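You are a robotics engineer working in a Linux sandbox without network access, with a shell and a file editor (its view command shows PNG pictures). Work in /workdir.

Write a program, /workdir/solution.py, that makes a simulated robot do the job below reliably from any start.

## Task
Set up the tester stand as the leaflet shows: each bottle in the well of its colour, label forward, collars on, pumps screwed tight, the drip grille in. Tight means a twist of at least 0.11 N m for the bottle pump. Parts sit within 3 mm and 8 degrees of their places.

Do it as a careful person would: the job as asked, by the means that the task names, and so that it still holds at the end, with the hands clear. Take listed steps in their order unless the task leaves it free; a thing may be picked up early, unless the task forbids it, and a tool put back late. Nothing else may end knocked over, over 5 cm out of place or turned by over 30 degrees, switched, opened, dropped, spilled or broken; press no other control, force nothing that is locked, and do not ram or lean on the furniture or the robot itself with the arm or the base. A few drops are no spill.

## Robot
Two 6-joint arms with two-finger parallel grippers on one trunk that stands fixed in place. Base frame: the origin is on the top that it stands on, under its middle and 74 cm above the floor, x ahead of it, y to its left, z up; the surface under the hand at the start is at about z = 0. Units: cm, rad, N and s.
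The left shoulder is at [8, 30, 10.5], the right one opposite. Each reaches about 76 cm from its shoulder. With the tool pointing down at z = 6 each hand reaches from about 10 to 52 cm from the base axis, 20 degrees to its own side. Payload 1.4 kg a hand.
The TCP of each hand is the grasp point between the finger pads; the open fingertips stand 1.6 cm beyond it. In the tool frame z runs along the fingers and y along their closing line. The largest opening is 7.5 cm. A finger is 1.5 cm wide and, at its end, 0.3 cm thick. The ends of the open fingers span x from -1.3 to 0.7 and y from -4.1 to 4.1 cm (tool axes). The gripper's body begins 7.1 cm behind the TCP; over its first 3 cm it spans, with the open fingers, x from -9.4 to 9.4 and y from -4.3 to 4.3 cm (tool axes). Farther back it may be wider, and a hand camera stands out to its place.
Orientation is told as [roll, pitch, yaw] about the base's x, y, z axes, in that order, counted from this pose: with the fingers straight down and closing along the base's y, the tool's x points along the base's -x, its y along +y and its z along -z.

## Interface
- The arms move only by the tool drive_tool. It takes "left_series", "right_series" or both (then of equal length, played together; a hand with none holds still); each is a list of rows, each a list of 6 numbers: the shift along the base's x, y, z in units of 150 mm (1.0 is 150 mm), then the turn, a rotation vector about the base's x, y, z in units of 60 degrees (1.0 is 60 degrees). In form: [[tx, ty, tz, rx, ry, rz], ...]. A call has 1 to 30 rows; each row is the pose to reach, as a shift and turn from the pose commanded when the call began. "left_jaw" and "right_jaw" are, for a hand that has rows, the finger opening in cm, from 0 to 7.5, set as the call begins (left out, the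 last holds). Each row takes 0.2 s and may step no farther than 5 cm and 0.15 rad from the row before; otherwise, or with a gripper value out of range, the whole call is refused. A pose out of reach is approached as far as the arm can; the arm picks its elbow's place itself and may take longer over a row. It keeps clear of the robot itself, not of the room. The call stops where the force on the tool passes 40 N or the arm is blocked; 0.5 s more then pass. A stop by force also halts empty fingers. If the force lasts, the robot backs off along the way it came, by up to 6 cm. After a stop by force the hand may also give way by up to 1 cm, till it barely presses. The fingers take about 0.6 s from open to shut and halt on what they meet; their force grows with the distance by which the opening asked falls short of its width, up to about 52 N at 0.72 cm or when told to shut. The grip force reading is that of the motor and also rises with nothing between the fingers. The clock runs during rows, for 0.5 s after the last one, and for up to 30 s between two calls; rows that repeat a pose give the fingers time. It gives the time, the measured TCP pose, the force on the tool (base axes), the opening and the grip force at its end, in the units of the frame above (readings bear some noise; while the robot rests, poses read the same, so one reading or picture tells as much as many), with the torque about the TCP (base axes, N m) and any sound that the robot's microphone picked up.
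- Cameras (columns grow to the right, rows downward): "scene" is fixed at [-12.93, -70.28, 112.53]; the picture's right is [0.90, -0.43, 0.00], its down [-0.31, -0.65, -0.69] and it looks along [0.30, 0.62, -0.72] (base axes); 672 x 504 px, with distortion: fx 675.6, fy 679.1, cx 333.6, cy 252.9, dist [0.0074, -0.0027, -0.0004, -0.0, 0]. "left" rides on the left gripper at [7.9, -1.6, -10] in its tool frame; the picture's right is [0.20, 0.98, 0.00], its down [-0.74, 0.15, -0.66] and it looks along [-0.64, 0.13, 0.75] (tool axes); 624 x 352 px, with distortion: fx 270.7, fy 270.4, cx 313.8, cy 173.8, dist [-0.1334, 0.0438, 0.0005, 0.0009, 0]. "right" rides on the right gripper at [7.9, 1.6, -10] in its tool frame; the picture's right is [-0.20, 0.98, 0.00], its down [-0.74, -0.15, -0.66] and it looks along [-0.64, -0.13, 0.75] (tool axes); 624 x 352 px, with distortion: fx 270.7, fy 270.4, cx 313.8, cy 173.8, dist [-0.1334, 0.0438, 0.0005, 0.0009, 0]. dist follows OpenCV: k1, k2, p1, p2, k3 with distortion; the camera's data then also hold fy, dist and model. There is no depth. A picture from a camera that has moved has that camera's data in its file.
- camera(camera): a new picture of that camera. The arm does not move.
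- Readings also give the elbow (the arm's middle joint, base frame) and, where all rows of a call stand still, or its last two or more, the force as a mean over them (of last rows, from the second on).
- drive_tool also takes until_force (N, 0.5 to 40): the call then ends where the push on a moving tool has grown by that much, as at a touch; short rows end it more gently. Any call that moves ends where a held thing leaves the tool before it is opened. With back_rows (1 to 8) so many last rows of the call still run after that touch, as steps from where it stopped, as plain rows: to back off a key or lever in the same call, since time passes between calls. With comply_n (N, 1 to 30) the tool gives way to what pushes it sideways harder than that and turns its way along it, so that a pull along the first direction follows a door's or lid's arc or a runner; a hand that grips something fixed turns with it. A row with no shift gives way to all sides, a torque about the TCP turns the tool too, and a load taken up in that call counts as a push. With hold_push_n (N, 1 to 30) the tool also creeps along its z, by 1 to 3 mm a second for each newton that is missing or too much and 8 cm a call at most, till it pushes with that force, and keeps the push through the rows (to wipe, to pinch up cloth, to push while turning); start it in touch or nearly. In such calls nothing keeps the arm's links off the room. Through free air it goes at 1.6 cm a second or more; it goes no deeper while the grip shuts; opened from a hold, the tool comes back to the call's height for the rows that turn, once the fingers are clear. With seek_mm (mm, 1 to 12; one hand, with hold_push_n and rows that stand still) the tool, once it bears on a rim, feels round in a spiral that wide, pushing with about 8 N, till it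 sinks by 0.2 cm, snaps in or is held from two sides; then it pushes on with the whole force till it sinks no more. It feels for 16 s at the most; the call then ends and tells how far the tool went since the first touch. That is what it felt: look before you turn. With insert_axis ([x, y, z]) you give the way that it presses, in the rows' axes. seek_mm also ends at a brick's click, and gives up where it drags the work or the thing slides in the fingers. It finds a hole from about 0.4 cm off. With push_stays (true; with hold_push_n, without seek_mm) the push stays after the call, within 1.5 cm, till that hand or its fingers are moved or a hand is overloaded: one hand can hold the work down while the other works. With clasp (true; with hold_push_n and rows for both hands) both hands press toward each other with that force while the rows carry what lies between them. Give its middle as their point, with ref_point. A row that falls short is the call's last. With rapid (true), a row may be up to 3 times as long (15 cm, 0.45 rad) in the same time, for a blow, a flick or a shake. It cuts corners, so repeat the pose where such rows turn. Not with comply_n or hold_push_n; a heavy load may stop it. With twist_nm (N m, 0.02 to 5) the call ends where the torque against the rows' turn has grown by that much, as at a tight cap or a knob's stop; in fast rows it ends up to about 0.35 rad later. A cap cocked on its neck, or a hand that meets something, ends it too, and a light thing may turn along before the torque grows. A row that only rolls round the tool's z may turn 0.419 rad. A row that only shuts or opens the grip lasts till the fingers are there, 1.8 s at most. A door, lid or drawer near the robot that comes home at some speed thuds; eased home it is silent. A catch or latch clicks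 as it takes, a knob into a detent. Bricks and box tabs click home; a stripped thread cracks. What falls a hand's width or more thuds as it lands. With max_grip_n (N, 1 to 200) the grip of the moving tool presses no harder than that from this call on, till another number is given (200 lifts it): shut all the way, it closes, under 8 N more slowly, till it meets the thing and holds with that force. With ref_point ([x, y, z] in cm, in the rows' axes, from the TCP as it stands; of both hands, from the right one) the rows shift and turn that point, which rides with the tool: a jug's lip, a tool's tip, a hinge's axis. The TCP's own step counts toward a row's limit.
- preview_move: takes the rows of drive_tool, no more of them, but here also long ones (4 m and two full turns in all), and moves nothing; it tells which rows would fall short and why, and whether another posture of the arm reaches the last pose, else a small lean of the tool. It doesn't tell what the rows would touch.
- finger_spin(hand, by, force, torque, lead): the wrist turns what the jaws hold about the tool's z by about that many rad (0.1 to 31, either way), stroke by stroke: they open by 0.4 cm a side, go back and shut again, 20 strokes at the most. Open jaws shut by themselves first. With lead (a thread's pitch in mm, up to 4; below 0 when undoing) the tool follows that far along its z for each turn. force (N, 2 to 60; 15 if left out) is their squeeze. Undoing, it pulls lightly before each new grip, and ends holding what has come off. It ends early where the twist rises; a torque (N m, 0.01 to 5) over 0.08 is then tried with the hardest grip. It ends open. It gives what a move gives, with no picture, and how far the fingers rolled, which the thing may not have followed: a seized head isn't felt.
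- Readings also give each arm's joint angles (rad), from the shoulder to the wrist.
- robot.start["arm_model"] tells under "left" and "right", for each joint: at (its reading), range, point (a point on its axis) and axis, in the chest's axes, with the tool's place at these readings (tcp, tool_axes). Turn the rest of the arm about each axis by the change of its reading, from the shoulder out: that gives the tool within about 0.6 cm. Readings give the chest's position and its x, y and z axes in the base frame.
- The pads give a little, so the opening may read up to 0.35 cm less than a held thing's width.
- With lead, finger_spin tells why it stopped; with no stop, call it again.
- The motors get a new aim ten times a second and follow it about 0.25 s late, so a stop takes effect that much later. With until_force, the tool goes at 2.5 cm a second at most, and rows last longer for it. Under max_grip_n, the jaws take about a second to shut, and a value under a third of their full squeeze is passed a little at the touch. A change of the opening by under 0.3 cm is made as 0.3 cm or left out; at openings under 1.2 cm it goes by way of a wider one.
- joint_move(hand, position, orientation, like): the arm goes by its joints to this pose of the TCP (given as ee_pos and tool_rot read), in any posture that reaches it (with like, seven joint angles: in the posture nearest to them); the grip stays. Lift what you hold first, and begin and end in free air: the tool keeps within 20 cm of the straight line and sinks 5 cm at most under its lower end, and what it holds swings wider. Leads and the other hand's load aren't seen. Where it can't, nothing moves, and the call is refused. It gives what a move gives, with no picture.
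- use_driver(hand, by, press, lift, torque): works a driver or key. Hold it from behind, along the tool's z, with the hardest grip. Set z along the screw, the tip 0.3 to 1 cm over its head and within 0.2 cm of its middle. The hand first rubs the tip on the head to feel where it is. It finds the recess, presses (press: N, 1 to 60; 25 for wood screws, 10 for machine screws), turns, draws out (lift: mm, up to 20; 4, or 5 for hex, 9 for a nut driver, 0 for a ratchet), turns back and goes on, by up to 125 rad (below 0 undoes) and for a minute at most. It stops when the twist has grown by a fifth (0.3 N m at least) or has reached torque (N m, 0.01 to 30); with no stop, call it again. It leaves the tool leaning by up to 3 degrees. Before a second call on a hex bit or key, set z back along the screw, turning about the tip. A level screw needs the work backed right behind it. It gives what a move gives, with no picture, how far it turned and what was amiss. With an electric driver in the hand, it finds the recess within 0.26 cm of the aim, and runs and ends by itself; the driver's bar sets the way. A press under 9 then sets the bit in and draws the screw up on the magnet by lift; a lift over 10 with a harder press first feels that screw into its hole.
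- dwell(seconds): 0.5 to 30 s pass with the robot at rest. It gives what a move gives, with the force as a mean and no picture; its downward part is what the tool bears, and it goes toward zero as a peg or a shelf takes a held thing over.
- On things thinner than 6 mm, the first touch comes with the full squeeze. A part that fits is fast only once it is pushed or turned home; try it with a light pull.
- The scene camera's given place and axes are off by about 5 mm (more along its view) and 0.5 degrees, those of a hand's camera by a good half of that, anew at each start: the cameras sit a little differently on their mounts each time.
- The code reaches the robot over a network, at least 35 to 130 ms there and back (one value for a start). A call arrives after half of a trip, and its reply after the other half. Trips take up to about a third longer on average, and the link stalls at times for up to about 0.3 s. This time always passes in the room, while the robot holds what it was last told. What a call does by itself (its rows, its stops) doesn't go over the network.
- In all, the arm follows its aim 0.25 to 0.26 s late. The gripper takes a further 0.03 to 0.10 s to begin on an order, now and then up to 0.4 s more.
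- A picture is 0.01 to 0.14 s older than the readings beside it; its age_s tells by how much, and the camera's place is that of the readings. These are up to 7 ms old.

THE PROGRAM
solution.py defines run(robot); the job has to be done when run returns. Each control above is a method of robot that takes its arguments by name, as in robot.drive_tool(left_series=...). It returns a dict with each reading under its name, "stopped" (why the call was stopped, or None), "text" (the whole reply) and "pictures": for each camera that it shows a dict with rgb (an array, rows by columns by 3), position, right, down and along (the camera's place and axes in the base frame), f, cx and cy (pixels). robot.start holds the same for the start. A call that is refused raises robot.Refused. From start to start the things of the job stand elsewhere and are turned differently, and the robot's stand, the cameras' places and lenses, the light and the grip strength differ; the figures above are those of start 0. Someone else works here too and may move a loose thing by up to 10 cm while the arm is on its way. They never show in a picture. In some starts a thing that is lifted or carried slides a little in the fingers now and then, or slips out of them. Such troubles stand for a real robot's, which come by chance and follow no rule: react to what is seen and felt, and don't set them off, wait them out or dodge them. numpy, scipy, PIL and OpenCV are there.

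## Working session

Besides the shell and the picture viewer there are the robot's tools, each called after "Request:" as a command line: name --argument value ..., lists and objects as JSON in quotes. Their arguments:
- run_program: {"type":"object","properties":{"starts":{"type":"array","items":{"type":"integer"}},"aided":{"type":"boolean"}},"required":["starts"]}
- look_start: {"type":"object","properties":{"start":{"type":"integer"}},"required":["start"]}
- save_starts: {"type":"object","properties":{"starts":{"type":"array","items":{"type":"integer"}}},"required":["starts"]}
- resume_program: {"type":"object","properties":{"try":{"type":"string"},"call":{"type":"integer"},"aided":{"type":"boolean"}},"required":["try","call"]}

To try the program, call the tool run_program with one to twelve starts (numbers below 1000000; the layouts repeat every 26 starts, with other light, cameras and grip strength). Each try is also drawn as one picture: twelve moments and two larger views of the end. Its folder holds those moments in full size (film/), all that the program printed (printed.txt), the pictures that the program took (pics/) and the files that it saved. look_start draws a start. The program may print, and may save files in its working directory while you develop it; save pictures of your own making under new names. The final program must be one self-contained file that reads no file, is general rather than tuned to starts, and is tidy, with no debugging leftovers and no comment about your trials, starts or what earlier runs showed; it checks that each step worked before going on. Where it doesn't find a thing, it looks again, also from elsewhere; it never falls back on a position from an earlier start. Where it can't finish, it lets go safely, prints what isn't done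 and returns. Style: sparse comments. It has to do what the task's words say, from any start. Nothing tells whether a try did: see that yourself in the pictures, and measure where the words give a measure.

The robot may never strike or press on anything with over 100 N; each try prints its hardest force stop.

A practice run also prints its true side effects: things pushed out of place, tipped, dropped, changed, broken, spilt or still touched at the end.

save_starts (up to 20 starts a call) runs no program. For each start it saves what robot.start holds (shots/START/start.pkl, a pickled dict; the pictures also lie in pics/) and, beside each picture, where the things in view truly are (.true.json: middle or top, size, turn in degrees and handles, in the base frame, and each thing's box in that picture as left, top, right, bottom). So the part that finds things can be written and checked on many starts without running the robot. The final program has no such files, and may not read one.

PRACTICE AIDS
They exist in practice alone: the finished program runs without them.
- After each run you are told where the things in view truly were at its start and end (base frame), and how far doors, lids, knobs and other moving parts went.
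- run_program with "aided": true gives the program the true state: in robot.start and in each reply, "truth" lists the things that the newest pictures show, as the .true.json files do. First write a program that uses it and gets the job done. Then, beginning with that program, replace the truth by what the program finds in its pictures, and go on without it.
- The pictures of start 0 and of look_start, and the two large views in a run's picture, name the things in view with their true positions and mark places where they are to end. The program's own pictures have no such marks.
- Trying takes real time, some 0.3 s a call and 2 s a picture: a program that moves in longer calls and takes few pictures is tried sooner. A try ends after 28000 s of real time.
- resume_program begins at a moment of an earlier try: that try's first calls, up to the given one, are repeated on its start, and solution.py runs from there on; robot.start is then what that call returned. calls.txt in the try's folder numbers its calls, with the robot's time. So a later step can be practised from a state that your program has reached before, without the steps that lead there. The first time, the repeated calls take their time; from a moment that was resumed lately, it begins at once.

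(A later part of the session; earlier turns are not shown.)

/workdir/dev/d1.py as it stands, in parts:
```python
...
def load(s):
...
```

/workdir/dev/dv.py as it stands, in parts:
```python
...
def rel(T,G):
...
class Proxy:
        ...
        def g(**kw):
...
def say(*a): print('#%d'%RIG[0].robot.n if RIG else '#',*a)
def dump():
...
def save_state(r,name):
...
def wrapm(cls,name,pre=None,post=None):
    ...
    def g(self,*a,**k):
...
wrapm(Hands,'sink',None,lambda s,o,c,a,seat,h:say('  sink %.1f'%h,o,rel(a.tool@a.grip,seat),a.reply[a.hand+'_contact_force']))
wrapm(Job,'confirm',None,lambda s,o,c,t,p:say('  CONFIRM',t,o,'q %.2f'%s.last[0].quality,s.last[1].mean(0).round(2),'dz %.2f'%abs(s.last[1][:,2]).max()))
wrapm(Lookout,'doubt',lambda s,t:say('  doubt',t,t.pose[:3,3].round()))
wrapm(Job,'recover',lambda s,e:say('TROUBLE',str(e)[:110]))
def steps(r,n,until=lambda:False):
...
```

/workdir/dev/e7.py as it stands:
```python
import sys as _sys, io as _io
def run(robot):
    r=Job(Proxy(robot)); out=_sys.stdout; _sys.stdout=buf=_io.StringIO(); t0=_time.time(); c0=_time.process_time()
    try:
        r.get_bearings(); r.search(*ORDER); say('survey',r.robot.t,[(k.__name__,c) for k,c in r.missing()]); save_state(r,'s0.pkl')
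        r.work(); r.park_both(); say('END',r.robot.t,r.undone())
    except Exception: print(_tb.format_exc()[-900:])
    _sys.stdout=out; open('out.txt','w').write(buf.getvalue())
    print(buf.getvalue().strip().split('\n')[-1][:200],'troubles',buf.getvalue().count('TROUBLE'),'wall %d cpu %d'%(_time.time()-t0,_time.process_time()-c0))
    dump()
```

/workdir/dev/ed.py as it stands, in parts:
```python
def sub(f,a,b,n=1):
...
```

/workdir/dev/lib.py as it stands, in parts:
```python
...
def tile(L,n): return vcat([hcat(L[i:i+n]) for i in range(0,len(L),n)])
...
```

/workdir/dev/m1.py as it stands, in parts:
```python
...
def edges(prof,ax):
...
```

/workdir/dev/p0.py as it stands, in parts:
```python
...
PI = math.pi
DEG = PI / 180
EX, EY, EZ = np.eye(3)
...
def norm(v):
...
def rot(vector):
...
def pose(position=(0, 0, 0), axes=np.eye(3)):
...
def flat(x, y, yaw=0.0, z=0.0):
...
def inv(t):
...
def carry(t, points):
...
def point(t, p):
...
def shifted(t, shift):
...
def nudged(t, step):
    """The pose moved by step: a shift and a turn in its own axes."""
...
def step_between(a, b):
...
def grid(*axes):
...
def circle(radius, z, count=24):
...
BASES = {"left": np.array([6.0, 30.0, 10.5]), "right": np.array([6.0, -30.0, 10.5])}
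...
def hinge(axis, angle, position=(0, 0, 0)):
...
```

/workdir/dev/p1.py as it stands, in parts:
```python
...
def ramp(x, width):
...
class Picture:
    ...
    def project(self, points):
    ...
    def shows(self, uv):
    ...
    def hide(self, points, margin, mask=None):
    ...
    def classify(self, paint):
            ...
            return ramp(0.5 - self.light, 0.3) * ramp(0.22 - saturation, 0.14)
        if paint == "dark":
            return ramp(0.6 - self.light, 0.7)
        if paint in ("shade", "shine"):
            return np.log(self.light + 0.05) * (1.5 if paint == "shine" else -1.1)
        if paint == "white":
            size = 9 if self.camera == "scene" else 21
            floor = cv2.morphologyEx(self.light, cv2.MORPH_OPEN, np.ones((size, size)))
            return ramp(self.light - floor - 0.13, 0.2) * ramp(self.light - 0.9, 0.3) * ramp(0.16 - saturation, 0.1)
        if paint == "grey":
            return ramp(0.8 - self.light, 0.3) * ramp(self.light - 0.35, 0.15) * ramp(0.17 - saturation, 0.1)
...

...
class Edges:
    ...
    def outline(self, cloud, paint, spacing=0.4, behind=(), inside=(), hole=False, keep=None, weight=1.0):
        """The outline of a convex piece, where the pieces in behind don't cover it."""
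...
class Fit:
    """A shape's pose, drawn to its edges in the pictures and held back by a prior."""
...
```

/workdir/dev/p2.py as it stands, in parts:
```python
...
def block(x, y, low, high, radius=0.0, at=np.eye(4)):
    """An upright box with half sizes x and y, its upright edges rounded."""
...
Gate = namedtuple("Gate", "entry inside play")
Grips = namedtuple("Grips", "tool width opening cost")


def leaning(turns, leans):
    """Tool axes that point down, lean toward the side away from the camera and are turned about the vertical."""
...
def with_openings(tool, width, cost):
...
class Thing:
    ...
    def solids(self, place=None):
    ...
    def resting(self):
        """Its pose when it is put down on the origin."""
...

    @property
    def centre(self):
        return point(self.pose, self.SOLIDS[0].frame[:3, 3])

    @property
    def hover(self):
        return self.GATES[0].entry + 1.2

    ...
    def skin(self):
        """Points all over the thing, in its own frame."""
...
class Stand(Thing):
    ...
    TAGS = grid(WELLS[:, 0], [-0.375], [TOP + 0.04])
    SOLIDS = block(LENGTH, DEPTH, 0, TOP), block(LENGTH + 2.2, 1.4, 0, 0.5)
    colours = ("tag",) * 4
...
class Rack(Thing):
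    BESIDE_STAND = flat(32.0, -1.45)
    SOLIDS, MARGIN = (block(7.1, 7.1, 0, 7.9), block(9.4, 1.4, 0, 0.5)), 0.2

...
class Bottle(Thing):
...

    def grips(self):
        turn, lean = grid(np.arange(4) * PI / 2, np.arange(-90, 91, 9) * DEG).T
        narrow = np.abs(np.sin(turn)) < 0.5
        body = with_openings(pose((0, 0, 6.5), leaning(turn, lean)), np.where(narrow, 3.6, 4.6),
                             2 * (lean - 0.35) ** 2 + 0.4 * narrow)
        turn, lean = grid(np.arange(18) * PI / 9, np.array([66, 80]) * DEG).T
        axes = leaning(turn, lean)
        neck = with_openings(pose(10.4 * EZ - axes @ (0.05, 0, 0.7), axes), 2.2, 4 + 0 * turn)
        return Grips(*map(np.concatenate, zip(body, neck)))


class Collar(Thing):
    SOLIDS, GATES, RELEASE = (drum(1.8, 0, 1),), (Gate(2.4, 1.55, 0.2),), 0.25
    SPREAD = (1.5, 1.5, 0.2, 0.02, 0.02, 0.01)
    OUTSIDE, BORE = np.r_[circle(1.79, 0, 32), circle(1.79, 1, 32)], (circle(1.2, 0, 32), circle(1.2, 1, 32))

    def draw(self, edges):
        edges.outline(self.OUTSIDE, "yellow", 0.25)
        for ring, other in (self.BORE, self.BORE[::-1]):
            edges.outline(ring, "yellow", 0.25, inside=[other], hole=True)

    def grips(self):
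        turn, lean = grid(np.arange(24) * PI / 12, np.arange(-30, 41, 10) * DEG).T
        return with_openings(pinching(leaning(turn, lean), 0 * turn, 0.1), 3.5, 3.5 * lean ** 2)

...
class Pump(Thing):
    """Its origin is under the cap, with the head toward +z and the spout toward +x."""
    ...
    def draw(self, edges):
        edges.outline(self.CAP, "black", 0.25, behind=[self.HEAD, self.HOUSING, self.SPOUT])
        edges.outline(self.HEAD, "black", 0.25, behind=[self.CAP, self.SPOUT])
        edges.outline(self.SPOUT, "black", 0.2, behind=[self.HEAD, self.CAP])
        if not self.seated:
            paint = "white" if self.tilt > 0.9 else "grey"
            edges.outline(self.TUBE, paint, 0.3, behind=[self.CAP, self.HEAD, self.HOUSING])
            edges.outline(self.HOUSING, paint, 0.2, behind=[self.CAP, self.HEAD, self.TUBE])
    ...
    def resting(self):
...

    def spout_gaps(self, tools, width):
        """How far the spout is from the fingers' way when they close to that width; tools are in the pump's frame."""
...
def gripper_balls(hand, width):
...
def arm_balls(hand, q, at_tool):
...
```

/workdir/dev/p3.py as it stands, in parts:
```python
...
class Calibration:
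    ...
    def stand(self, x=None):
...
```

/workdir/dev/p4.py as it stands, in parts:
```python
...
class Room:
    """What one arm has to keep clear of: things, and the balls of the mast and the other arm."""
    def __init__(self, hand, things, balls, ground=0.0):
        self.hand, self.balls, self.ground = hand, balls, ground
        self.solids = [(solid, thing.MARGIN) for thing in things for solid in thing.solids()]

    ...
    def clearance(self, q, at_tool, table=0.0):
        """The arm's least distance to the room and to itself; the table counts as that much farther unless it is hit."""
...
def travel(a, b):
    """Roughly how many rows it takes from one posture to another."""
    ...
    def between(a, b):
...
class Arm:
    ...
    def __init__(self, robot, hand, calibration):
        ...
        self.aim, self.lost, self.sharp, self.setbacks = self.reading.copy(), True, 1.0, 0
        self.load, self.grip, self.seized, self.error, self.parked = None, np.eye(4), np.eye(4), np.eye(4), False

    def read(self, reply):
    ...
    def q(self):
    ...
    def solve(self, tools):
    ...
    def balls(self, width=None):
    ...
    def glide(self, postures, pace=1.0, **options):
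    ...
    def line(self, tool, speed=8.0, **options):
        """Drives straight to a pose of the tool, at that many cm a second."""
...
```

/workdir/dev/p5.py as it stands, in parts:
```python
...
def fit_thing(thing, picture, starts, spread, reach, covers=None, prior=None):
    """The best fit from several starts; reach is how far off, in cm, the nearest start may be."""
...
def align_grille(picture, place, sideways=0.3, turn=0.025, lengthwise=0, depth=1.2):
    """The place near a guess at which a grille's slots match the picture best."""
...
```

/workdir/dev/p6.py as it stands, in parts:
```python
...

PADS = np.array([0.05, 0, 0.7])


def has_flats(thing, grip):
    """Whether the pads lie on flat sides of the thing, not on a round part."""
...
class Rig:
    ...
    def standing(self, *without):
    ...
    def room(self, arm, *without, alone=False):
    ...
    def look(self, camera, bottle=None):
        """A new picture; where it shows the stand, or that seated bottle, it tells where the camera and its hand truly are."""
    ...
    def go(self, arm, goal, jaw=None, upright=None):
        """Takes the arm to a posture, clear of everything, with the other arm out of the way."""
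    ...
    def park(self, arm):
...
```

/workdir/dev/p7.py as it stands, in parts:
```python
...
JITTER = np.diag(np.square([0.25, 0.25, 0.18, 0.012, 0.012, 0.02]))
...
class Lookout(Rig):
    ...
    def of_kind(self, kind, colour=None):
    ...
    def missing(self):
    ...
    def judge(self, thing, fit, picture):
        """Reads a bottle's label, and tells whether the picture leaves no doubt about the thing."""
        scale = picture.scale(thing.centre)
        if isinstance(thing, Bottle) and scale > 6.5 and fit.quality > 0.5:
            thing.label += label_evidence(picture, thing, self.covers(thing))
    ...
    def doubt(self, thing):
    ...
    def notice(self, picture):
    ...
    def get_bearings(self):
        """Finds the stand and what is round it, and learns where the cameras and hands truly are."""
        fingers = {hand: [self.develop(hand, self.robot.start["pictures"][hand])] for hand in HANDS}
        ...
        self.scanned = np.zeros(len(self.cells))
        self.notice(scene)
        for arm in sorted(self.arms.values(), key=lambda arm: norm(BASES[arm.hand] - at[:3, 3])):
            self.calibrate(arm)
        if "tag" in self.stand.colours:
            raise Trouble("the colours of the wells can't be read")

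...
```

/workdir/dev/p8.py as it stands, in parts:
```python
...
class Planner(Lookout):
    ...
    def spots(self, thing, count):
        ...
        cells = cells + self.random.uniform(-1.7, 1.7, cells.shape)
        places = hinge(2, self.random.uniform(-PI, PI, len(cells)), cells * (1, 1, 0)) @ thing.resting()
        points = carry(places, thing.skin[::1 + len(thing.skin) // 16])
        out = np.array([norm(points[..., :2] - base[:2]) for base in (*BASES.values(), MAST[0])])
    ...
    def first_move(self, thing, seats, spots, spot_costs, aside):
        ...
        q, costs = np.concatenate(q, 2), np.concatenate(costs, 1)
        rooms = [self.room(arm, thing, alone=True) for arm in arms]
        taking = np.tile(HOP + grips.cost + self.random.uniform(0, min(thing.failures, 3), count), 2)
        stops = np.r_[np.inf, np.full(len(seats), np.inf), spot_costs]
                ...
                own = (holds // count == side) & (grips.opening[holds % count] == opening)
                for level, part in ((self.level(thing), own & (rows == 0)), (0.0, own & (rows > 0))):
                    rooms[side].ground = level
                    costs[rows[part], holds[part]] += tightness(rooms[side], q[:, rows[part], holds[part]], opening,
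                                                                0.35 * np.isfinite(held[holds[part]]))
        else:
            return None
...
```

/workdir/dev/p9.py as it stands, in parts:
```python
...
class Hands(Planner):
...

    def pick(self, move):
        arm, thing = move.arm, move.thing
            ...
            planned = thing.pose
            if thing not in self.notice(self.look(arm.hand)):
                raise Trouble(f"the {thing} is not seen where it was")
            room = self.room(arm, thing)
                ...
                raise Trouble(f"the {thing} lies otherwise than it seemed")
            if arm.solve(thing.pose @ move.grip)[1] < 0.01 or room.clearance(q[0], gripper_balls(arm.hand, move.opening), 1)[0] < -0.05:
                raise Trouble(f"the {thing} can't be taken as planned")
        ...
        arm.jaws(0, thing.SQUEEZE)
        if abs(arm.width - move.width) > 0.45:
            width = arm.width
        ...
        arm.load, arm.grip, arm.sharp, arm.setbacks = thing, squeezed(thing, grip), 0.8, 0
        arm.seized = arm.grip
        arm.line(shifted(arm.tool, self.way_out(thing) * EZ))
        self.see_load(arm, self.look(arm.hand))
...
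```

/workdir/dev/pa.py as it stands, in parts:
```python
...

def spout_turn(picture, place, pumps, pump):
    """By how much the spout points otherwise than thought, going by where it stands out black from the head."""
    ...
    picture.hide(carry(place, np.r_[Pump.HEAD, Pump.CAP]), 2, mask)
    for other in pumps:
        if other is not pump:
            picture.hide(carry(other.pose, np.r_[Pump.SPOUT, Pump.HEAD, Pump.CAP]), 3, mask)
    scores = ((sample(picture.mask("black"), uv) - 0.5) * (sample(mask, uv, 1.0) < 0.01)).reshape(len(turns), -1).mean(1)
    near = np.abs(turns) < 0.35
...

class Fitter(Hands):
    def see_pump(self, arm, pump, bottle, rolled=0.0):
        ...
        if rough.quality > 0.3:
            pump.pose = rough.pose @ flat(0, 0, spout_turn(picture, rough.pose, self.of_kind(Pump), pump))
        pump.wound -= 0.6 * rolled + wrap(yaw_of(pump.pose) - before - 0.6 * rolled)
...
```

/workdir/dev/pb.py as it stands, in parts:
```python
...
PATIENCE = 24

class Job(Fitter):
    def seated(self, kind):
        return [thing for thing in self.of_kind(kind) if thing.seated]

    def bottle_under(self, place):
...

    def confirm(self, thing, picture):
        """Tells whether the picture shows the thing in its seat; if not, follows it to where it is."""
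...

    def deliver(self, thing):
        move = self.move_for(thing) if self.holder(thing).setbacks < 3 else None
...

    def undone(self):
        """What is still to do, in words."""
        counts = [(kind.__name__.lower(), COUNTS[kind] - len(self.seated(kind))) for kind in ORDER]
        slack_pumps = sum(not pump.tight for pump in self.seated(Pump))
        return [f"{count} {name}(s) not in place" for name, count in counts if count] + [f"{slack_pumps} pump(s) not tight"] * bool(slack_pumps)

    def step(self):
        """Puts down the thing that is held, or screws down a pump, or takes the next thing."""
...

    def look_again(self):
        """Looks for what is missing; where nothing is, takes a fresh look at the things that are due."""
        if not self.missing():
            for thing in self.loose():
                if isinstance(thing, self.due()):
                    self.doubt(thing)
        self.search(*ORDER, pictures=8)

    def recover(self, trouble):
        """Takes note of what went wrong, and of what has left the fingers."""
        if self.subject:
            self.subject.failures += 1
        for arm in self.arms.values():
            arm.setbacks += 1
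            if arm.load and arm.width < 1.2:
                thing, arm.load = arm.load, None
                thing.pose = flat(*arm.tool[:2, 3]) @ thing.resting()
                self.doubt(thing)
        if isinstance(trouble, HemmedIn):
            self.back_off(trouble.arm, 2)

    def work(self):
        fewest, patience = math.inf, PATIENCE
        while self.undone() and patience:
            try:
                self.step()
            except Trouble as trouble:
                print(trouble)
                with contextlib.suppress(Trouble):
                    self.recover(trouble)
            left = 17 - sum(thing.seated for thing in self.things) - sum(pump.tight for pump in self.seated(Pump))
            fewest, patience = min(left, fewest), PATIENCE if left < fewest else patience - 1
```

```bash
cd /workdir/dev; cat ed.py; cat > /tmp/e.py <<'E'
from ed import *
sub('p1.py','''        if paint == "dark":
''','''        if paint == "ink":
            return np.maximum(-1.5 * np.log(self.light + 0.05) - 0.25, 0) * ramp(0.25 - saturation, 0.14)
        if paint == "dark":
''')
sub('p1.py','''        if paint == "white":
            size = 9 if self.camera == "scene" else 21
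            floor = cv2.morphologyEx(self.light, cv2.MORPH_OPEN, np.ones((size, size)))
            return ramp(self.light - floor - 0.13, 0.2) * ramp(self.light - 0.9, 0.3) * ramp(0.16 - saturation, 0.1)
''','''        if paint in ("white", "pale"):
            size = 9 if self.camera == "scene" else 21
            floor = cv2.morphologyEx(self.light, cv2.MORPH_OPEN, np.ones((size, size)))
            if paint == "pale":
                return ramp(self.light / (floor + 0.01) - 1.1, 0.16) * ramp(self.light - 0.55, 0.3) * ramp(0.16 - saturation, 0.1)
            return ramp(self.light - floor - 0.13, 0.2) * ramp(self.light - 0.9, 0.3) * ramp(0.16 - saturation, 0.1)
''')
sub('p2.py','''        edges.outline(self.CAP, "black", 0.25, behind=[self.HEAD, self.HOUSING, self.SPOUT])
        edges.outline(self.HEAD, "black", 0.25, behind=[self.CAP, self.SPOUT])
        edges.outline(self.SPOUT, "black", 0.2, behind=[self.HEAD, self.CAP])
        if not self.seated:
            paint = "white" if self.tilt > 0.9 else "grey"
''','''        edges.outline(self.CAP, "ink", 0.25, behind=[self.HEAD, self.HOUSING, self.SPOUT])
        edges.outline(self.HEAD, "ink", 0.25, behind=[self.CAP, self.SPOUT])
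        edges.outline(self.SPOUT, "ink", 0.2, behind=[self.HEAD, self.CAP])
        if not self.seated:
            paint = "pale" if self.tilt > 0.9 else "grey"
''')
between('p2.py','''    def grips(self):
        level = math.atan2''','''    def spout_gaps''','''    def grips(self):
        """By the cap; a pump that lies can also be taken by its tube, to be put down where there is more room."""
        level, lying = math.atan2(self.pose[2, 1], self.pose[2, 0]), self.tilt > 0.5

        def across(rolls, leans, heights):
            side, roll, lean, z = grid([0, PI], np.array(rolls) * DEG, np.array(leans) * DEG, heights).T
            axes = leaning(level + side + roll, lean)
            keep = (axes[:, :2, 2] @ self.pose[2, :2] < 0) | (not lying)
            return pose(np.outer(z, EZ) - axes @ PADS, axes)[keep], roll[keep], lean[keep]

        tool, roll, lean = across(np.arange(-2, 3) * 10 if lying else np.arange(-4, 5) * 20,
                                  [-102, -90, -78, -64, 46, 55, 64, 73, 82, 91, 102], [0.95])
        end_on = (lean < 0) * np.maximum(1.5, 12 * (lean + 1.65))
        grips = with_openings(tool, 3.04, 14 * roll ** 2 * lying + end_on + 0.5 * (np.abs(lean) - 1.2) ** 2)
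        gaps = self.spout_gaps(grips.tool, grips.width)
        grips = grips._replace(cost=grips.cost + 5 * np.maximum(0.6 - gaps, 0))
        grips = Grips(*(column[gaps > 0.33] for column in grips))
        if not lying or not (self.failures or self.crowded):
            return grips
        tool, roll, lean = across(np.arange(-3, 4) * 13, [-125, -105, -85, 60, 80, 100, 120], [-3.7, -5.6])
        thin = np.full(len(tool), 0.44)
        return Grips(*map(np.concatenate, zip(grips, (tool, thin, thin + 1.8, 5 + 4 * roll ** 2 - 0.3 * tool[:, 2, 3]))))

''')
sub('p2.py','if not lying or not (self.failures or self.crowded):','if not lying or not self.failures:')
sub('p2.py','''Grips = namedtuple("Grips", "tool width opening cost")
''','''Grips = namedtuple("Grips", "tool width opening cost")
PADS = np.array([0.05, 0, 0.72])
''')
sub('p6.py','''PADS = np.array([0.05, 0, 0.7])


''','')
sub('p2.py','''    @property
    def tilt(self):''','''    @property
    def daring(self):
        """How much of the margin round the hand is given up for a thing that has proved hard to take."""
        return 0.2 * np.clip(self.failures - 1, 0, 4)

    @property
    def tilt(self):''')
# planner
sub('p8.py','''        rooms = [self.room(arm, thing, alone=True) for arm in arms]
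''','''        costs[1:1 + len(seats), np.tile(point(grips.tool, PADS)[:, 2] < -0.5, 2)] = np.inf
        rooms = [self.room(arm, thing, alone=True) for arm in arms]
''')
sub('p8.py','''                for level, part in ((self.level(thing), own & (rows == 0)), (0.0, own & (rows > 0))):
                    rooms[side].ground = level
                    costs[rows[part], holds[part]] += tightness(rooms[side], q[:, rows[part], holds[part]], opening,
                                                                0.35 * np.isfinite(held[holds[part]]))
''','''                for level, daring, part in ((self.level(thing), thing.daring, own & (rows == 0)), (0.0, 0.0, own & (rows > 0))):
                    rooms[side].ground = level
                    costs[rows[part], holds[part]] += tightness(rooms[side], q[:, rows[part], holds[part]], opening,
                                                                daring + 0.35 * np.isfinite(held[holds[part]]))
''')
sub('p8.py','''        places = hinge(2, self.random.uniform(-PI, PI, len(cells)), cells * (1, 1, 0)) @ thing.resting()
''','''        holder, rest = self.holder(thing), thing.resting()
        if holder and holder.setbacks > 5:
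            rest = pose(-(thing.skin @ thing.pose[2, :3]).min() * EZ, thing.pose[:3, :3])
        places = hinge(2, self.random.uniform(-PI, PI, len(cells)), cells * (1, 1, 0)) @ rest
''')
# pick
sub('p9.py','''            if thing not in self.notice(self.look(arm.hand)):
''','''            if thing not in self.notice(self.look(arm.hand)) and not (thing.sure and (thing.failures > 1 or not back)):
''')
sub('p9.py',', 1)[0] < -0.05:',', 1)[0] < -0.05 - thing.daring:')
sub('p9.py','if abs(arm.width - move.width) > 0.45:','if not max(move.width - 0.45, 0.12) < arm.width < move.width + 0.45:')
sub('p9.py','''        arm.seized = arm.grip
        arm.line(shifted(arm.tool, self.way_out''','''        arm.seized, arm.span = arm.grip, arm.width
        arm.line(shifted(arm.tool, self.way_out''')
sub('p4.py','''        self.load, self.grip, self.seized, self.error, self.parked = None, np.eye(4), np.eye(4), np.eye(4), False
''','''        self.load, self.grip, self.seized, self.span = None, np.eye(4), np.eye(4), 0.0
        self.error, self.parked = np.eye(4), False
''')
sub('pb.py','if arm.load and arm.width < 1.2:','if arm.load and arm.width < 0.4 * arm.span:')
E
python /tmp/e.py; grep -n "0.05, 0, 0.7" p?.py
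```

```text
def sub(f,a,b,n=1):
    s=open(f).read(); assert a in s,(f,a); open(f,'w').write(s.replace(a,b) if n==0 else s.replace(a,b,n))
def between(f,a,b,new):
    s=open(f).read(); i=s.index(a); j=s.index(b,i) if b else len(s); open(f,'w').write(s[:i]+new+s[j:])
p2.py:187:        neck = with_openings(pose(10.4 * EZ - axes @ (0.05, 0, 0.7), axes), 2.2, 4 + 0 * turn)
p2.py:263:        tool = pose(0.95 * EZ - axes @ (0.05, 0, 0.75), axes)
p6.py:16:PADS = np.array([0.05, 0, 0.7])Traceback (most recent call last):
  File "/tmp/e.py", line 1, in <module>
    from ed import *
ModuleNotFoundError: No module named 'ed'
```

```bash
cd /workdir/dev; PYTHONPATH=. python /tmp/e.py; sed -i 's/axes @ (0.05, 0, 0.7), axes), 2.2/axes @ PADS, axes), 2.2/' p2.py; grep -n "0.05, 0, 0.7" p?.py
cat > h2.py <<'E'
from st import *
for run,n in (('018_start9',660),('018_start8',575)):
    r,d,L,l=state(run,n)
    for t in r.loose():
        if t.sure and isinstance(t,r.due()):
            for t.failures in (0,1,2,3,5):
                t0=time.time(); m=r.move_for(t); print(run,t.failures,len(t.grips().cost),'->',desc(m),m and m.width,'%.1fs'%(time.time()-t0))
E
python h2.py
```

```text
p2.py:35:PADS = np.array([0.05, 0, 0.72])
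018_start9 0 62 -> None None 1.8s
018_start9 1 160 -> None None 2.2s
018_start9 2 160 -> None None 2.3s
018_start9 3 160 -> None None 2.1s
018_start9 5 160 -> pump right cost 32.5 lean 60 open 2.2 spot [ 38. -24.] 0.44 1.0s
018_start8 0 86 -> None None 1.4s
018_start8 1 184 -> pump right cost 19.9 lean 80 open 2.2 spot [-19. -13.] 0.44 1.0s
018_start8 2 184 -> pump right cost 13.4 lean 82 open 4.1 FINAL 3.04 1.2s
018_start8 3 184 -> pump right cost 14.9 lean 82 open 4.1 FINAL 3.04 0.1s
018_start8 5 184 -> pump right cost 18.7 lean 82 open 4.1 FINAL 3.04 0.1s
018_start8 0 44 -> None None 1.7s
018_start8 1 142 -> pump right cost 21.1 lean -85 open 2.2 spot [ -2. -15.] 0.44 0.6s
018_start8 2 142 -> pump right cost 25.5 lean -85 open 2.2 spot [ 50. -27.] 0.44 0.7s
018_start8 3 142 -> pump right cost 24.7 lean -85 open 2.2 spot [ -0. -16.] 0.44 0.8s
018_start8 5 142 -> pump right cost 28.5 lean -78 open 5.4 spot [ -2. -16.] 3.04 0.7s
```

```bash
cd /workdir/dev; cat > h2.py <<'E'
from st import *
r,d,L,l=state('018_start9',660)
for t in r.loose():
    if t.sure and isinstance(t,r.due()):
        t.failures=1; g=t.grips(); a=r.arms['right']; print(t.pose.round(2))
        q,c=reach(a,t,t.pose@g.tool,r.way_out(t)); room=r.room(a,t,alone=True)
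        for k in np.flatnonzero(np.isfinite(c)&(g.width<1)):
            G=[room.clearance(q[s,k][None],gripper_balls(a.hand,g.opening[k]),.75)[0] for s in range(3)]
            B=arm_balls(a.hand,q[0,k],gripper_balls(a.hand,g.opening[k])); W=[(round(float(Room(a.hand,[o],[]).gaps(B[None])[0]),1),str(o)) for o in r.standing(t)]
            T=t.pose@g.tool[k]
            if min(G)>-1.2: print('lean %.0f'%(math.asin(np.clip(-g.tool[k,2,0],-1,1))/DEG),(r.stand.pose[:3,:3].T@T[:3,2]).round(2),point(g.tool[k],PADS)[2].round(1),np.round(G,2),sorted(W)[:2])
        print((np.isfinite(c)&(g.width<1)).sum())
        print((inv(r.stand.pose)@r.fixtures[1].pose).round(2))
E
python h2.py; python - <<'E'
import json
for t in json.load(open('/workdir/shots/9/pics/000_scene.true.json')) if 0 else []: print(t)
E
ls ../shots/9 ../shots/9/pics; cat tr.py
```

```text
[[ -0.28   0.09   0.96  33.61]
 [  0.93  -0.22   0.29 -39.21]
 [  0.23   0.97  -0.03   1.24]
 [  0.     0.     0.     1.  ]]
lean 80 [ 0.55  0.33 -0.77] -3.7 [-1.06  0.53 -0.89] [(-0.7, 'pink bottle'), (-0.4, 'rack')]
lean 80 [ 0.55  0.33 -0.77] -5.6 [-0.92  1.17 -0.92] [(-0.9, 'rack'), (1.0, 'pink bottle')]
lean 60 [ 0.38  0.62 -0.69] -3.7 [-0.32  1.4  -0.32] [(-0.3, 'rack'), (1.4, 'stand')]
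lean 60 [ 0.38  0.62 -0.69] -5.6 [-0.87  0.85 -0.87] [(-0.9, 'rack'), (1.8, 'stand')]
lean 80 [ 0.37  0.27 -0.89] -5.6 [-0.92  0.74 -0.92] [(-0.9, 'rack'), (0.9, 'pink bottle')]
lean 60 [ 0.22  0.57 -0.79] -3.7 [-0.35  0.7  -0.32] [(-0.3, 'rack'), (2.9, 'pink bottle')]
lean 60 [ 0.22  0.57 -0.79] -5.6 [-0.9   0.15 -0.86] [(-0.9, 'rack'), (3.3, 'stand')]
lean 60 [ 0.34 -0.44 -0.83] -3.7 [-1.02 -0.59 -0.35] [(-0.7, 'stand'), (-0.3, 'rack')]
lean 60 [ 0.34 -0.44 -0.83] -5.6 [-0.89 -0.54 -0.89] [(-0.9, 'rack'), (-0.4, 'stand')]
lean 80 [ 0.27 -0.13 -0.95] -3.7 [-0.35  0.14 -0.35] [(-0.3, 'rack'), (0.1, 'pink bottle')]
lean 80 [ 0.27 -0.13 -0.95] -5.6 [-0.89  0.1  -0.89] [(-0.9, 'rack'), (0.7, 'pink bottle')]
lean 80 [ 0.17  0.21 -0.96] -3.7 [-0.77  0.46 -0.31] [(-0.7, 'rack'), (0.6, 'pink bottle')]
59
[[ 1.   -0.    0.   32.12]
 [ 0.    1.    0.   -1.18]
 [ 0.    0.    1.    0.  ]
 [ 0.    0.    0.    1.  ]]
../shots/9:
pics
start.pkl

../shots/9/pics:
000_left.json
000_left.png
000_left.true.json
000_right.json
000_right.png
000_right.true.json
000_scene.json
000_scene.png
000_scene.true.json
from lib import *
def truth(start):
    D={}
    for f in sorted(glob.glob('/workdir/shots/%d/pics/*.true.json'%(start%26))):
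        for t in json.load(open(f))['things']: D[(t['name'],tuple(t['centre']))]=t
    return list(D.values())
KN={'Bottle':'tester bottle','Collar':'collar','Pump':'pump','Grille':'grille','Stand':'stand','Leaflet':'leaflet','Rack':'rack'}
def compare(things,start):
    T=truth(start)
    for k,c,P,sure in things:
        C=[t for t in T if KN.get(k,'zz') in t['name']]
        if not C: continue
        t=min(C,key=lambda t:norm(np.array(t['centre'][:2])-P[:2,3]))
        if k=='Pump': ctr=point(P,(.73,0,-1.45)); print(k,sure,(ctr-t['centre']).round(1),'tilt %.0f/%d'%(angle_between(P[:3,2],EZ)/DEG,t['tilt']))
        else: print(k,c,sure,(P[:2,3]-t['centre'][:2]).round(2),'z %.2f'%(P[2,3]-t['foot_top_z'][0]),'yaw %.1f'%(wrap(yaw_of(P)-t['yaw']*DEG)/DEG) if k!='Collar' else '')
if __name__=='__main__':
    import sys
    d=pickle.load(open(glob.glob('/workdir/runs/%s/s0.pkl'%sys.argv[1])[0],'rb'))
    compare([(k,v['colour'],v['pose'],v['sure']) for k,v in d['things']],int(sys.argv[2]))
```

```bash
cd /workdir/dev; cat > /tmp/e.py <<'E'
from ed import *
sub('p4.py','''[(solid, thing.MARGIN) for thing in things for solid in thing.solids()]''','''[(solid, thing.MARGIN * (k == 0)) for thing in things for k, solid in enumerate(thing.solids())]''')
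sub('p2.py','block(LENGTH + 2.2, 1.4, 0, 0.5)','block(LENGTH + 2.2, 1.4, 0, 0.4)')
sub('p2.py','block(9.4, 1.4, 0, 0.5)','block(9.4, 1.4, 0, 0.4)')
sub('p2.py','''        thin = np.full(len(tool), 0.44)
        return Grips(*map(np.concatenate, zip(grips, (tool, thin, thin + 1.8, 5 + 4 * roll ** 2 - 0.3 * tool[:, 2, 3]))))
''','''        thin = np.full(len(tool), 0.44)
        tube = tool @ pose(-0.2 * EZ), thin, thin + 1.8, 5 + 4 * roll ** 2 - 0.3 * tool[:, 2, 3]
        return Grips(*map(np.concatenate, zip(grips, tube)))
''')
between('pb.py','''    def confirm(self''','''    def deliver''','''    def in_seat(self, thing, picture):
        """Whether the picture shows the thing in the seat that its pose names, and where it is; None if it isn't seen."""
        seat, covers = thing.pose, self.covers(thing)
        starts = [align_grille(picture, seat) if isinstance(thing, Grille) else seat]
        if not isinstance(thing, Grille):
            starts += [nudged(seat, np.r_[0, 0, thing.GATES[-1].entry, tilt]) for tilt in circle(0.15, 0, 4)]
        fits = [fit_thing(thing, picture, [start], (0.4, 0.4, 0.5, 0.1, 0.1, 0.1), 0.6, covers, start) for start in starts]
        fit = max(fits, key=lambda fit: fit.support * (1.15 if fit is fits[0] else 1))
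        marks = thing.skin[thing.skin[:, 2] >= 0]
        off = carry(fit.pose, marks) - carry(levelled(seat, fit.pose) if isinstance(thing, (Collar, Pump)) else seat, marks)
        if fit.quality < 0.3 or fit.support < 6:
            return None, seat
        return bool(np.abs(off[:, 2]).max() < 0.45 and norm(off[:, :2].mean(0)) < 0.5), fit.pose

    def confirm(self, thing, picture=None):
        """Tells whether the thing is in its seat, looking from elsewhere too if it doesn't seem so; else notes where it is."""
        bottle = self.bottle_under(thing.pose) if isinstance(thing, (Collar, Pump)) else None
        marks = carry(thing.pose, thing.skin[thing.skin[:, 2] >= 0][::3] * 1.2) + 0.4 * EZ
        thing.seated, visited, found = True, [], []
        for _ in range(3):
            if picture is None:
                arm, q = self.best_view(self.arms.values(), marks, lambda scales, _: np.minimum(scales, 14) ** 2, visited)
                visited.append(q)
                self.go(arm, q, 7.5)
                picture = self.look(arm.hand, bottle)
            (seated, place), picture = self.in_seat(thing, picture), None
            if seated:
                return True
            found += [place] * (seated is not None)
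            if len(found) == 2:
                break
        if found:
            thing.pose, thing.seated = found[-1], False
        else:
            self.doubt(thing)
        return False

''')
between('pb.py','''    def look_again(self''','''    def work''','''    def look_again(self):
        """Looks for what is missing, in the empty seats too; where nothing is, takes a fresh look at what is due."""
        kind, lacking = self.due(), self.missing()
        for thing in self.loose():
            if isinstance(thing, kind):
                thing.failures += 1
                if not lacking and thing.failures % 2 == 0:
                    self.doubt(thing)
        self.search(*ORDER, pictures=8)
        for colour in [colour for other, colour in self.missing() if other is kind and (kind, colour) in lacking]:
            for place in self.seats(kind(np.eye(4), colour))[::24]:
                thing = kind(place, colour)
                if (kind, colour) in self.missing() and self.confirm(thing):
                    thing.sure, thing.merit = True, 10.0
                    self.things.append(thing)

    def recover(self, trouble):
        """Takes note of what went wrong, and of what has left the fingers."""
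        if self.subject:
            self.subject.failures += 1
            if self.subject.failures % 4 == 0 and self.subject in self.loose():
                self.doubt(self.subject)
        for arm in self.arms.values():
            arm.setbacks += 1
            if arm.load and arm.width < 0.4 * arm.span:
                thing, arm.load = arm.load, None
                thing.pose = flat(*arm.tool[:2, 3]) @ thing.resting()
                self.doubt(thing)
        if isinstance(trouble, HemmedIn):
            self.back_off(trouble.arm, 2)

''')
E
PYTHONPATH=. python /tmp/e.py; sed -n '/def work/,$p' pb.py
```

```text
    def work(self):
        fewest, patience = math.inf, PATIENCE
        while self.undone() and patience:
            try:
                self.step()
            except Trouble as trouble:
                print(trouble)
                with contextlib.suppress(Trouble):
                    self.recover(trouble)
            left = 17 - sum(thing.seated for thing in self.things) - sum(pump.tight for pump in self.seated(Pump))
            fewest, patience = min(left, fewest), PATIENCE if left < fewest else patience - 1
```

```bash
cd /workdir/dev; cat > /tmp/e.py <<'E'
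from ed import *
sub('pb.py','if not lacking and thing.failures % 2 == 0:','if thing.failures % 2 == 0:')
between('pb.py','''    def work(self''',None,'''    def attempt(self, action, tries=1):
        """Tells whether the action went through, at one of so many tries."""
        mishaps = Trouble, ValueError, self.robot.Refused
        for _ in range(tries):
            try:
                action()
                return True
            except mishaps as trouble:
                print(trouble)
                with contextlib.suppress(*mishaps):
                    self.recover(trouble)
        return False

    def work(self):
        """Goes on step by step for as long as the job gets nearer to its end."""
        fewest, patience = math.inf, PATIENCE
        while self.undone() and patience:
            self.attempt(self.step)
            left = sum(self.undone().values()) + COUNTS[Pump] - len(self.seated(Pump))
            fewest, patience = min(left, fewest), PATIENCE if left < fewest else patience - 1

    def review(self):
        """The grille is the one part that nothing holds down."""
        for grille in self.seated(Grille):
            self.confirm(grille)

    def finish(self):
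        """Puts down what is still held and takes both hands clear."""
        for arm in self.arms.values():
            if arm.load:
                arm.setbacks += 3
                self.deliver(arm.load)
        self.park_both()


def run(robot):
    job = Job(robot)
    if job.attempt(job.get_bearings, 2) and job.attempt(job.calibrate_both, 4):
        job.attempt(lambda: job.search(*ORDER), 3)
        job.work()
        if not job.undone():
            job.attempt(job.review, 2)
            job.work()
        job.attempt(job.finish, 10)
    for what, count in job.undone().items():
        print(f"Not done: {count} {what}")
    if not job.undone():
        print("The tester stand is set up.")
''')
between('pb.py','''    def undone(self''','''    def step(self''','''    def undone(self):
        counts = {f"{kind.__name__.lower()}(s) not in place": COUNTS[kind] - len(self.seated(kind)) for kind in ORDER}
        counts["pump(s) not tight"] = sum(not pump.tight for pump in self.seated(Pump))
        return {what: count for what, count in counts.items() if count}

''')
sub('pb.py','''class Job(Fitter):
''','''class Job(Fitter):
    subject = None

''')
sub('p7.py','''        self.notice(scene)
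        for arm in sorted(self.arms.values(), key=lambda arm: norm(BASES[arm.hand] - at[:3, 3])):
''','''        self.notice(scene)

    def calibrate_both(self):
        for arm in sorted(self.arms.values(), key=lambda arm: norm(BASES[arm.hand] - self.stand.pose[:3, 3])):
''')
sub('p7.py','"""Finds the stand and what is round it, and learns where the cameras and hands truly are."""','"""Finds the stand and what is round it, and learns how the cameras sit on the hands."""')
sub('dv.py',"""wrapm(Job,'confirm',None,lambda s,o,c,t,p:say('  CONFIRM',t,o,'q %.2f'%s.last[0].quality,s.last[1].mean(0).round(2),'dz %.2f'%abs(s.last[1][:,2]).max()))""",
"""wrapm(Job,'in_seat',None,lambda s,o,c,t,p:say('  SEAT',t,o[0],rel(o[1],t.pose)))
wrapm(Job,'work',lambda s:(say('work',s.robot.t,[(k.__name__,c) for k,c in s.missing()]),s.__dict__.get('saved') or save_state(s,'s0.pkl'),setattr(s,'saved',1)))""")
sub('dv.py',"""lambda s,e:say('TROUBLE',str(e)[:110]))""","""lambda s,e:say('TROUBLE',str(e)[:110],'' if isinstance(e,Trouble) else 'CRASH '+_tb.format_exc()[-700:]))""")
open('e7.py','w').write('''import sys as _sys, io as _io
_run=run
def run(robot):
    out=_sys.stdout; _sys.stdout=buf=_io.StringIO(); t0=_time.time(); c0=_time.process_time(); p=Proxy(robot)
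    try: _run(p)
    except Exception: print('CRASH',_tb.format_exc()[-900:])
    _sys.stdout=out; s=buf.getvalue(); open('out.txt','w').write(s)
    print(s.strip().split('\\n')[-1][:200],'troubles',s.count('TROUBLE'),'crash',s.count('CRASH'),'t %d wall %d cpu %d'%(p.t,_time.time()-t0,_time.process_time()-c0))
    dump()
''')
E
PYTHONPATH=. python /tmp/e.py; python v.py 018_start6 .85 767 771 775 778 783 786 790 792 796
```

```text
(no output)
```

View /tmp/a.png

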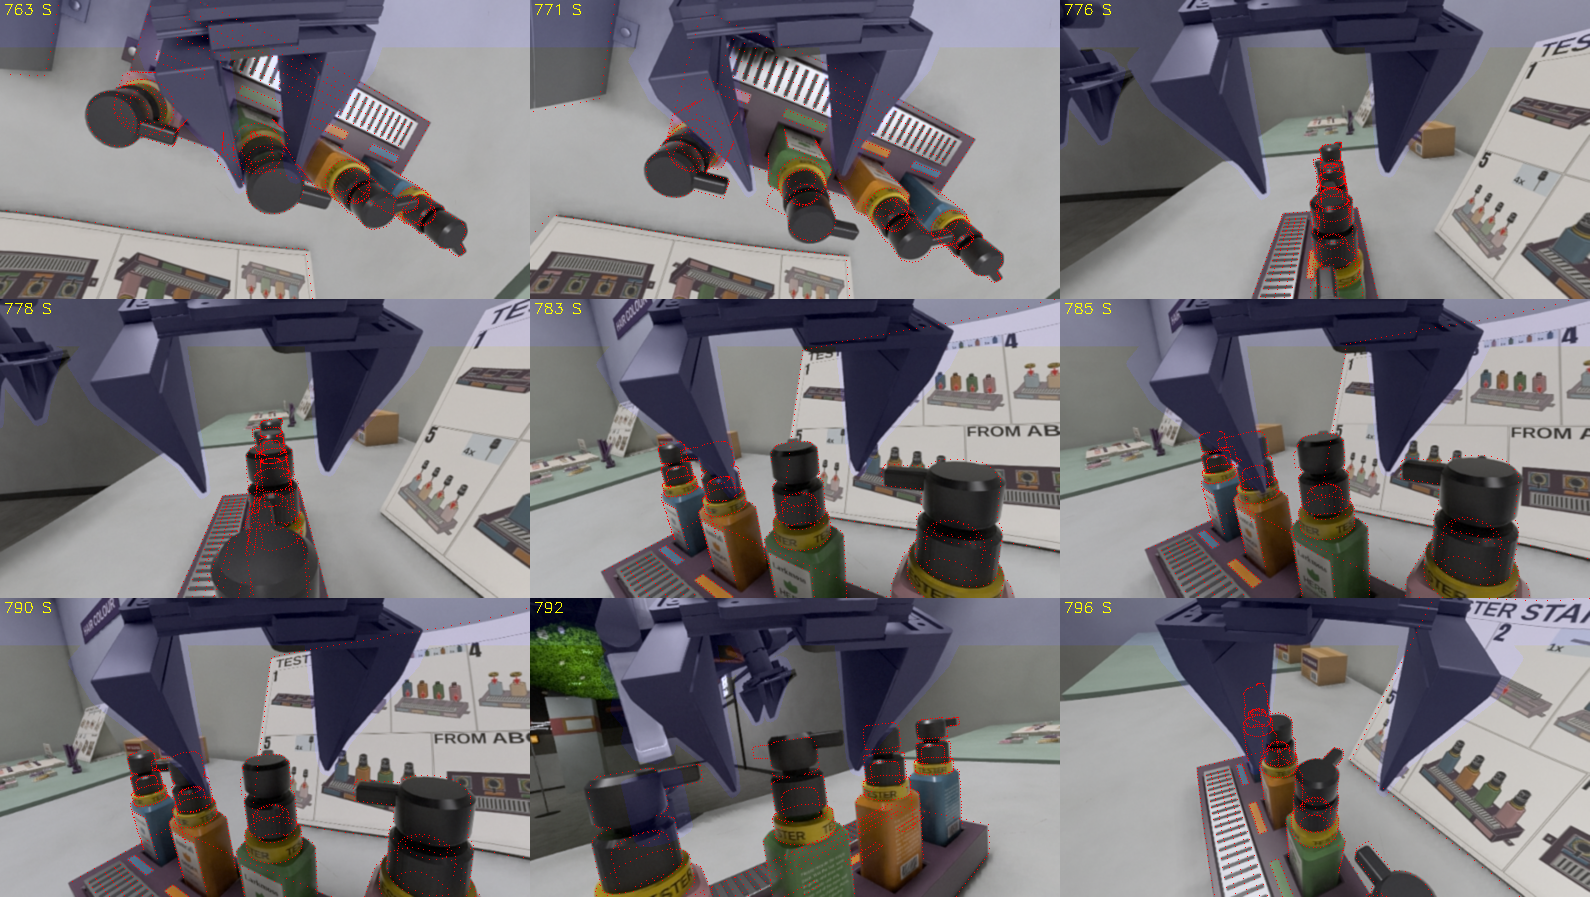

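```bash
cd /workdir/dev; python - <<'E'
from ed import *
s=open('pa.py').read(); i=s.index('def spout_turn'); j=s.index('class Fitter'); f=s[i:j]
open('pa.py','w').write(s[:i]+s[j:])
s=open('p5.py').read(); open('p5.py','w').write(s.rstrip('\n')+'\n\n\n'+f.rstrip('\n')+'\n')
sub('p7.py','''        """Reads a bottle's label, and tells whether the picture leaves no doubt about the thing."""
        scale = picture.scale(thing.centre)
''','''        """Reads a bottle's label or a pump's spout, and tells whether the picture leaves no doubt about the thing."""
        scale = picture.scale(thing.centre)
        if isinstance(thing, Pump) and scale > 11 and fit.quality > 0.4:
            others = [pump for pump in self.of_kind(Pump) if pump.sure and norm(pump.centre - thing.centre) > 2.5]
            turn = spout_turn(picture, thing.pose, others)
            other = thing.pose @ flat(0, 0, turn)
            if abs(turn) > 0.35 and point(other, (2.95, 0, 3.7))[2] > -0.3:
                thing.pose = other
''')
sub('p5.py','def spout_turn(picture, place, pumps, pump):','def spout_turn(picture, place, others):')
sub('p5.py','''    for other in pumps:
        if other is not pump:
            picture.hide(carry(other.pose, np.r_[Pump.SPOUT, Pump.HEAD, Pump.CAP]), 3, mask)
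''','''    for other in others:
        picture.hide(carry(other.pose, np.r_[Pump.SPOUT, Pump.HEAD, Pump.CAP]), 3, mask)
''')
sub('pa.py','spout_turn(picture, rough.pose, self.of_kind(Pump), pump))','spout_turn(picture, rough.pose, set(self.of_kind(Pump)) - {pump}))')
sub('pb.py','''            (seated, place), picture = self.in_seat(thing, picture), None
            if seated:
                return True
            found += [place] * (seated is not None)
''','''            seated, place = self.in_seat(thing, picture)
            if seated and isinstance(thing, Pump):
                thing.pose = levelled(thing.pose, place @ flat(0, 0, spout_turn(picture, place, set(self.of_kind(Pump)) - {thing})))
            if seated:
                return True
            picture = None
            found += [place] * (seated is not None)
''')
E
cat > h2.py <<'E'
from st import *
r,d,L,l=state('018_start6',771)
a=r.arms['right']; r.arms['left'].parked=True
pump=min(r.seated(Pump),key=lambda p:norm(p.centre-a.tool[:3,3])); b=r.bottle_under(pump.pose)
for arm in r.arms.values(): print(arm.hand,np.array(r.stroke_for(arm,pump,b,-PI))/DEG)
t,yaw,lean=r.stroke_for(a,pump,b,-PI)
q,m=a.solve(over_head(pump,yaw,lean+np.arange(5)*.12,2.6)); print(m.round(2),r.room_round(a,pump,b,q).round(2),r.room(a).clearance(q,gripper_balls('right',WIDE)).round(2)); print(q.round(2),a.q.round(2),r.room(a).clearance(a.q[None],gripper_balls('right',WIDE)))
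# spout corrections on lying pumps
n=0;ch=[]
for run in ['018_start9','018_start8','018_start6','018_start1','018_start4']:
    d,L=runlog(run)
    for l in L['pics']:
        if l['cam']=='scene' or 'things' not in l: continue
        th=things(l); P=[t for t in th if isinstance(t,Pump) and t.sure and not t.seated and t.pose[2,3]<4 and norm(t.centre-l['pose'][:3,3])<25]
        if not P: continue
        p=getpic(d,l)
        for t in P:
            if p.scale(t.centre)>11 and p.shows(p.project(t.centre)):
                n+=1; turn=spout_turn(p,t.pose,[o for o in th if isinstance(o,Pump) and o.sure and o is not t])
                if abs(turn)>.35: ch.append((run,l['n'],round(turn/DEG),point(t.pose@flat(0,0,turn),(2.95,0,3.7))[2].round(1)))
print(n,ch)
E
python h2.py
```

```text
left [-160.      45.876   20.   ]
right [-55.     55.522  35.   ]
[0.23 0.36 0.46 0.56 0.64] [4.   4.   3.87 3.21 2.84] [2.41 2.41 2.41 2.41 2.4 ]
[[ 0.87  0.51  1.04  0.98  0.06 -0.08]
 [ 0.86  0.37  1.3   0.74  0.07 -0.08]
 [ 0.86  0.26  1.51  0.52  0.08 -0.07]
 [ 0.85  0.17  1.7   0.3   0.1  -0.07]
 [ 0.85  0.11  1.87  0.08  0.11 -0.06]] [ 1.3   0.86  1.06  1.37 -1.09 -1.49] [-0.151]
172 [('018_start8', 484, 60, np.float64(3.1)), ('018_start8', 494, 58, np.float64(3.0)), ('018_start8', 691, 84, np.float64(-1.8)), ('018_start8', 693, 145, np.float64(0.5)), ('018_start8', 697, 82, np.float64(-1.8)), ('018_start8', 699, 68, np.float64(-1.9)), ('018_start8', 701, 146, np.float64(0.6)), ('018_start8', 703, -165, np.float64(2.9)), ('018_start8', 707, 96, np.float64(-1.5)), ('018_start8', 711, 87, np.float64(-1.8)), ('018_start8', 715, 80, np.float64(-1.8)), ('018_start8', 719, 132, np.float64(0.0)), ('018_start8', 723, 89, np.float64(-1.7)), ('018_start8', 727, 77, np.float64(-2.0)), ('018_start8',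 731, 97, np.float64(-1.5)), ('018_start8', 735, 80, np.float64(-2.1)), ('018_start8', 739, 83, np.float64(-2.2)), ('018_start8', 743, 74, np.float64(-2.5)), ('018_start8', 747, 139, np.float64(0.1)), ('018_start6', 394, -60, np.float64(-1.5)), ('018_start6', 396, 48, np.float64(3.1)), ('018_start1', 239, 61, np.float64(3.4))]
```

```bash
cd /workdir/dev; python - <<'E'
from ed import *
between('p7.py','''            others = [pump for pump in self.of_kind(Pump) if pump.sure''','''        if isinstance(thing, Bottle) and scale > 6.5''','''            turn = spout_turn(picture, thing.pose, [t for t in self.of_kind(Pump) if t.sure and norm(t.centre - thing.centre) > 2.5])
            if abs(turn) > 0.35:
                other = Fit(thing.draw, thing.pose @ flat(0, 0, turn), [picture], thing.spread + JITTER, (3, 2, 2), covers=self.covers(thing))
                thing.pose = other.pose if other.support > fit.support + 5 else thing.pose
''')
sub('p9.py','''    def pick(self, move):''','''    def edge_away(self, arm):
        """Takes an arm that is hemmed in a little way toward more room."""
        room, count = self.room(arm), 200
        shifts = self.random.normal(0, 1.1, (count, 3)) + self.random.uniform(0, 3, (count, 2)) @ [EZ, -arm.tool[:3, 2]]
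        q, margin = arm.solve(inv(arm.error) @ shifted(arm.tool @ pose(axes=rot(self.random.normal(0, 0.07, (count, 3)))), shifts))
        gaps = np.array([room.clearance(arm.q + share * (q - arm.q), arm.balls(), 0.5) for share in np.linspace(0, 1, 6)])
        worth = gaps[-1] + 5 * (gaps.min(0) - gaps[0]) + 3 * np.minimum(margin, 0.2) - 99 * ((margin < 0) | (travel(arm.q, q) > 6))
        if worth.max() > gaps[0, 0]:
            arm.glide([q[worth.argmax()]], 0.3)

    def pick(self, move):''')
sub('pb.py','self.back_off(trouble.arm, 2)','self.edge_away(trouble.arm)')
E
cat > h2.py <<'E'
from st import *
r,d,L,l=state('018_start6',771)
a=r.arms['right']; T0=a.tool
def gl(p,pace=1,**k): a.reading=p[-1]-a.zeros
a.glide=gl
for i in range(3):
    try: r.park(a); print('parked'); break
    except HemmedIn: r.edge_away(a); print(step_between(T0,a.tool).round(2),r.room(a).clearance(a.q[None],a.balls(),.5))
for run,n in (('018_start9',660),('018_start8',575)):
    r,d,L,l=state(run,n)
    for t in r.loose():
        if t.sure and isinstance(t,r.due()):
            for t.failures in (0,1,2,3):
                t0=time.time(); m=r.move_for(t); print(run,t.failures,len(t.grips().cost),'->',desc(m),m and m.width,'%.1fs'%(time.time()-t0))
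E
python h2.py; ./mk.sh dv.py e7.py
```

```text
[ 4.99 -0.73 -3.55  0.14 -0.04  0.06] [3.222]
parked
018_start9 0 62 -> None None 1.7s
018_start9 1 160 -> None None 1.9s
018_start9 2 160 -> None None 2.0s
018_start9 3 160 -> pump right cost 31.6 lean 60 open 2.2 spot [ 40. -33.] 0.44 1.0s
018_start8 0 86 -> None None 1.2s
018_start8 1 184 -> pump right cost 19.3 lean 80 open 2.2 spot [-19. -13.] 0.44 1.0s
018_start8 2 184 -> pump right cost 13.4 lean 82 open 4.1 FINAL 3.04 1.0s
018_start8 3 184 -> pump right cost 14.9 lean 82 open 4.1 FINAL 3.04 0.1s
018_start8 0 44 -> None None 1.6s
018_start8 1 142 -> pump right cost 20.7 lean -85 open 2.2 spot [ -2. -13.] 0.44 0.5s
018_start8 2 142 -> pump right cost 23.8 lean -85 open 2.2 spot [ 47. -21.] 0.44 0.7s
018_start8 3 142 -> pump right cost 25.4 lean -85 open 2.2 spot [  1. -18.] 0.44 0.6s
```

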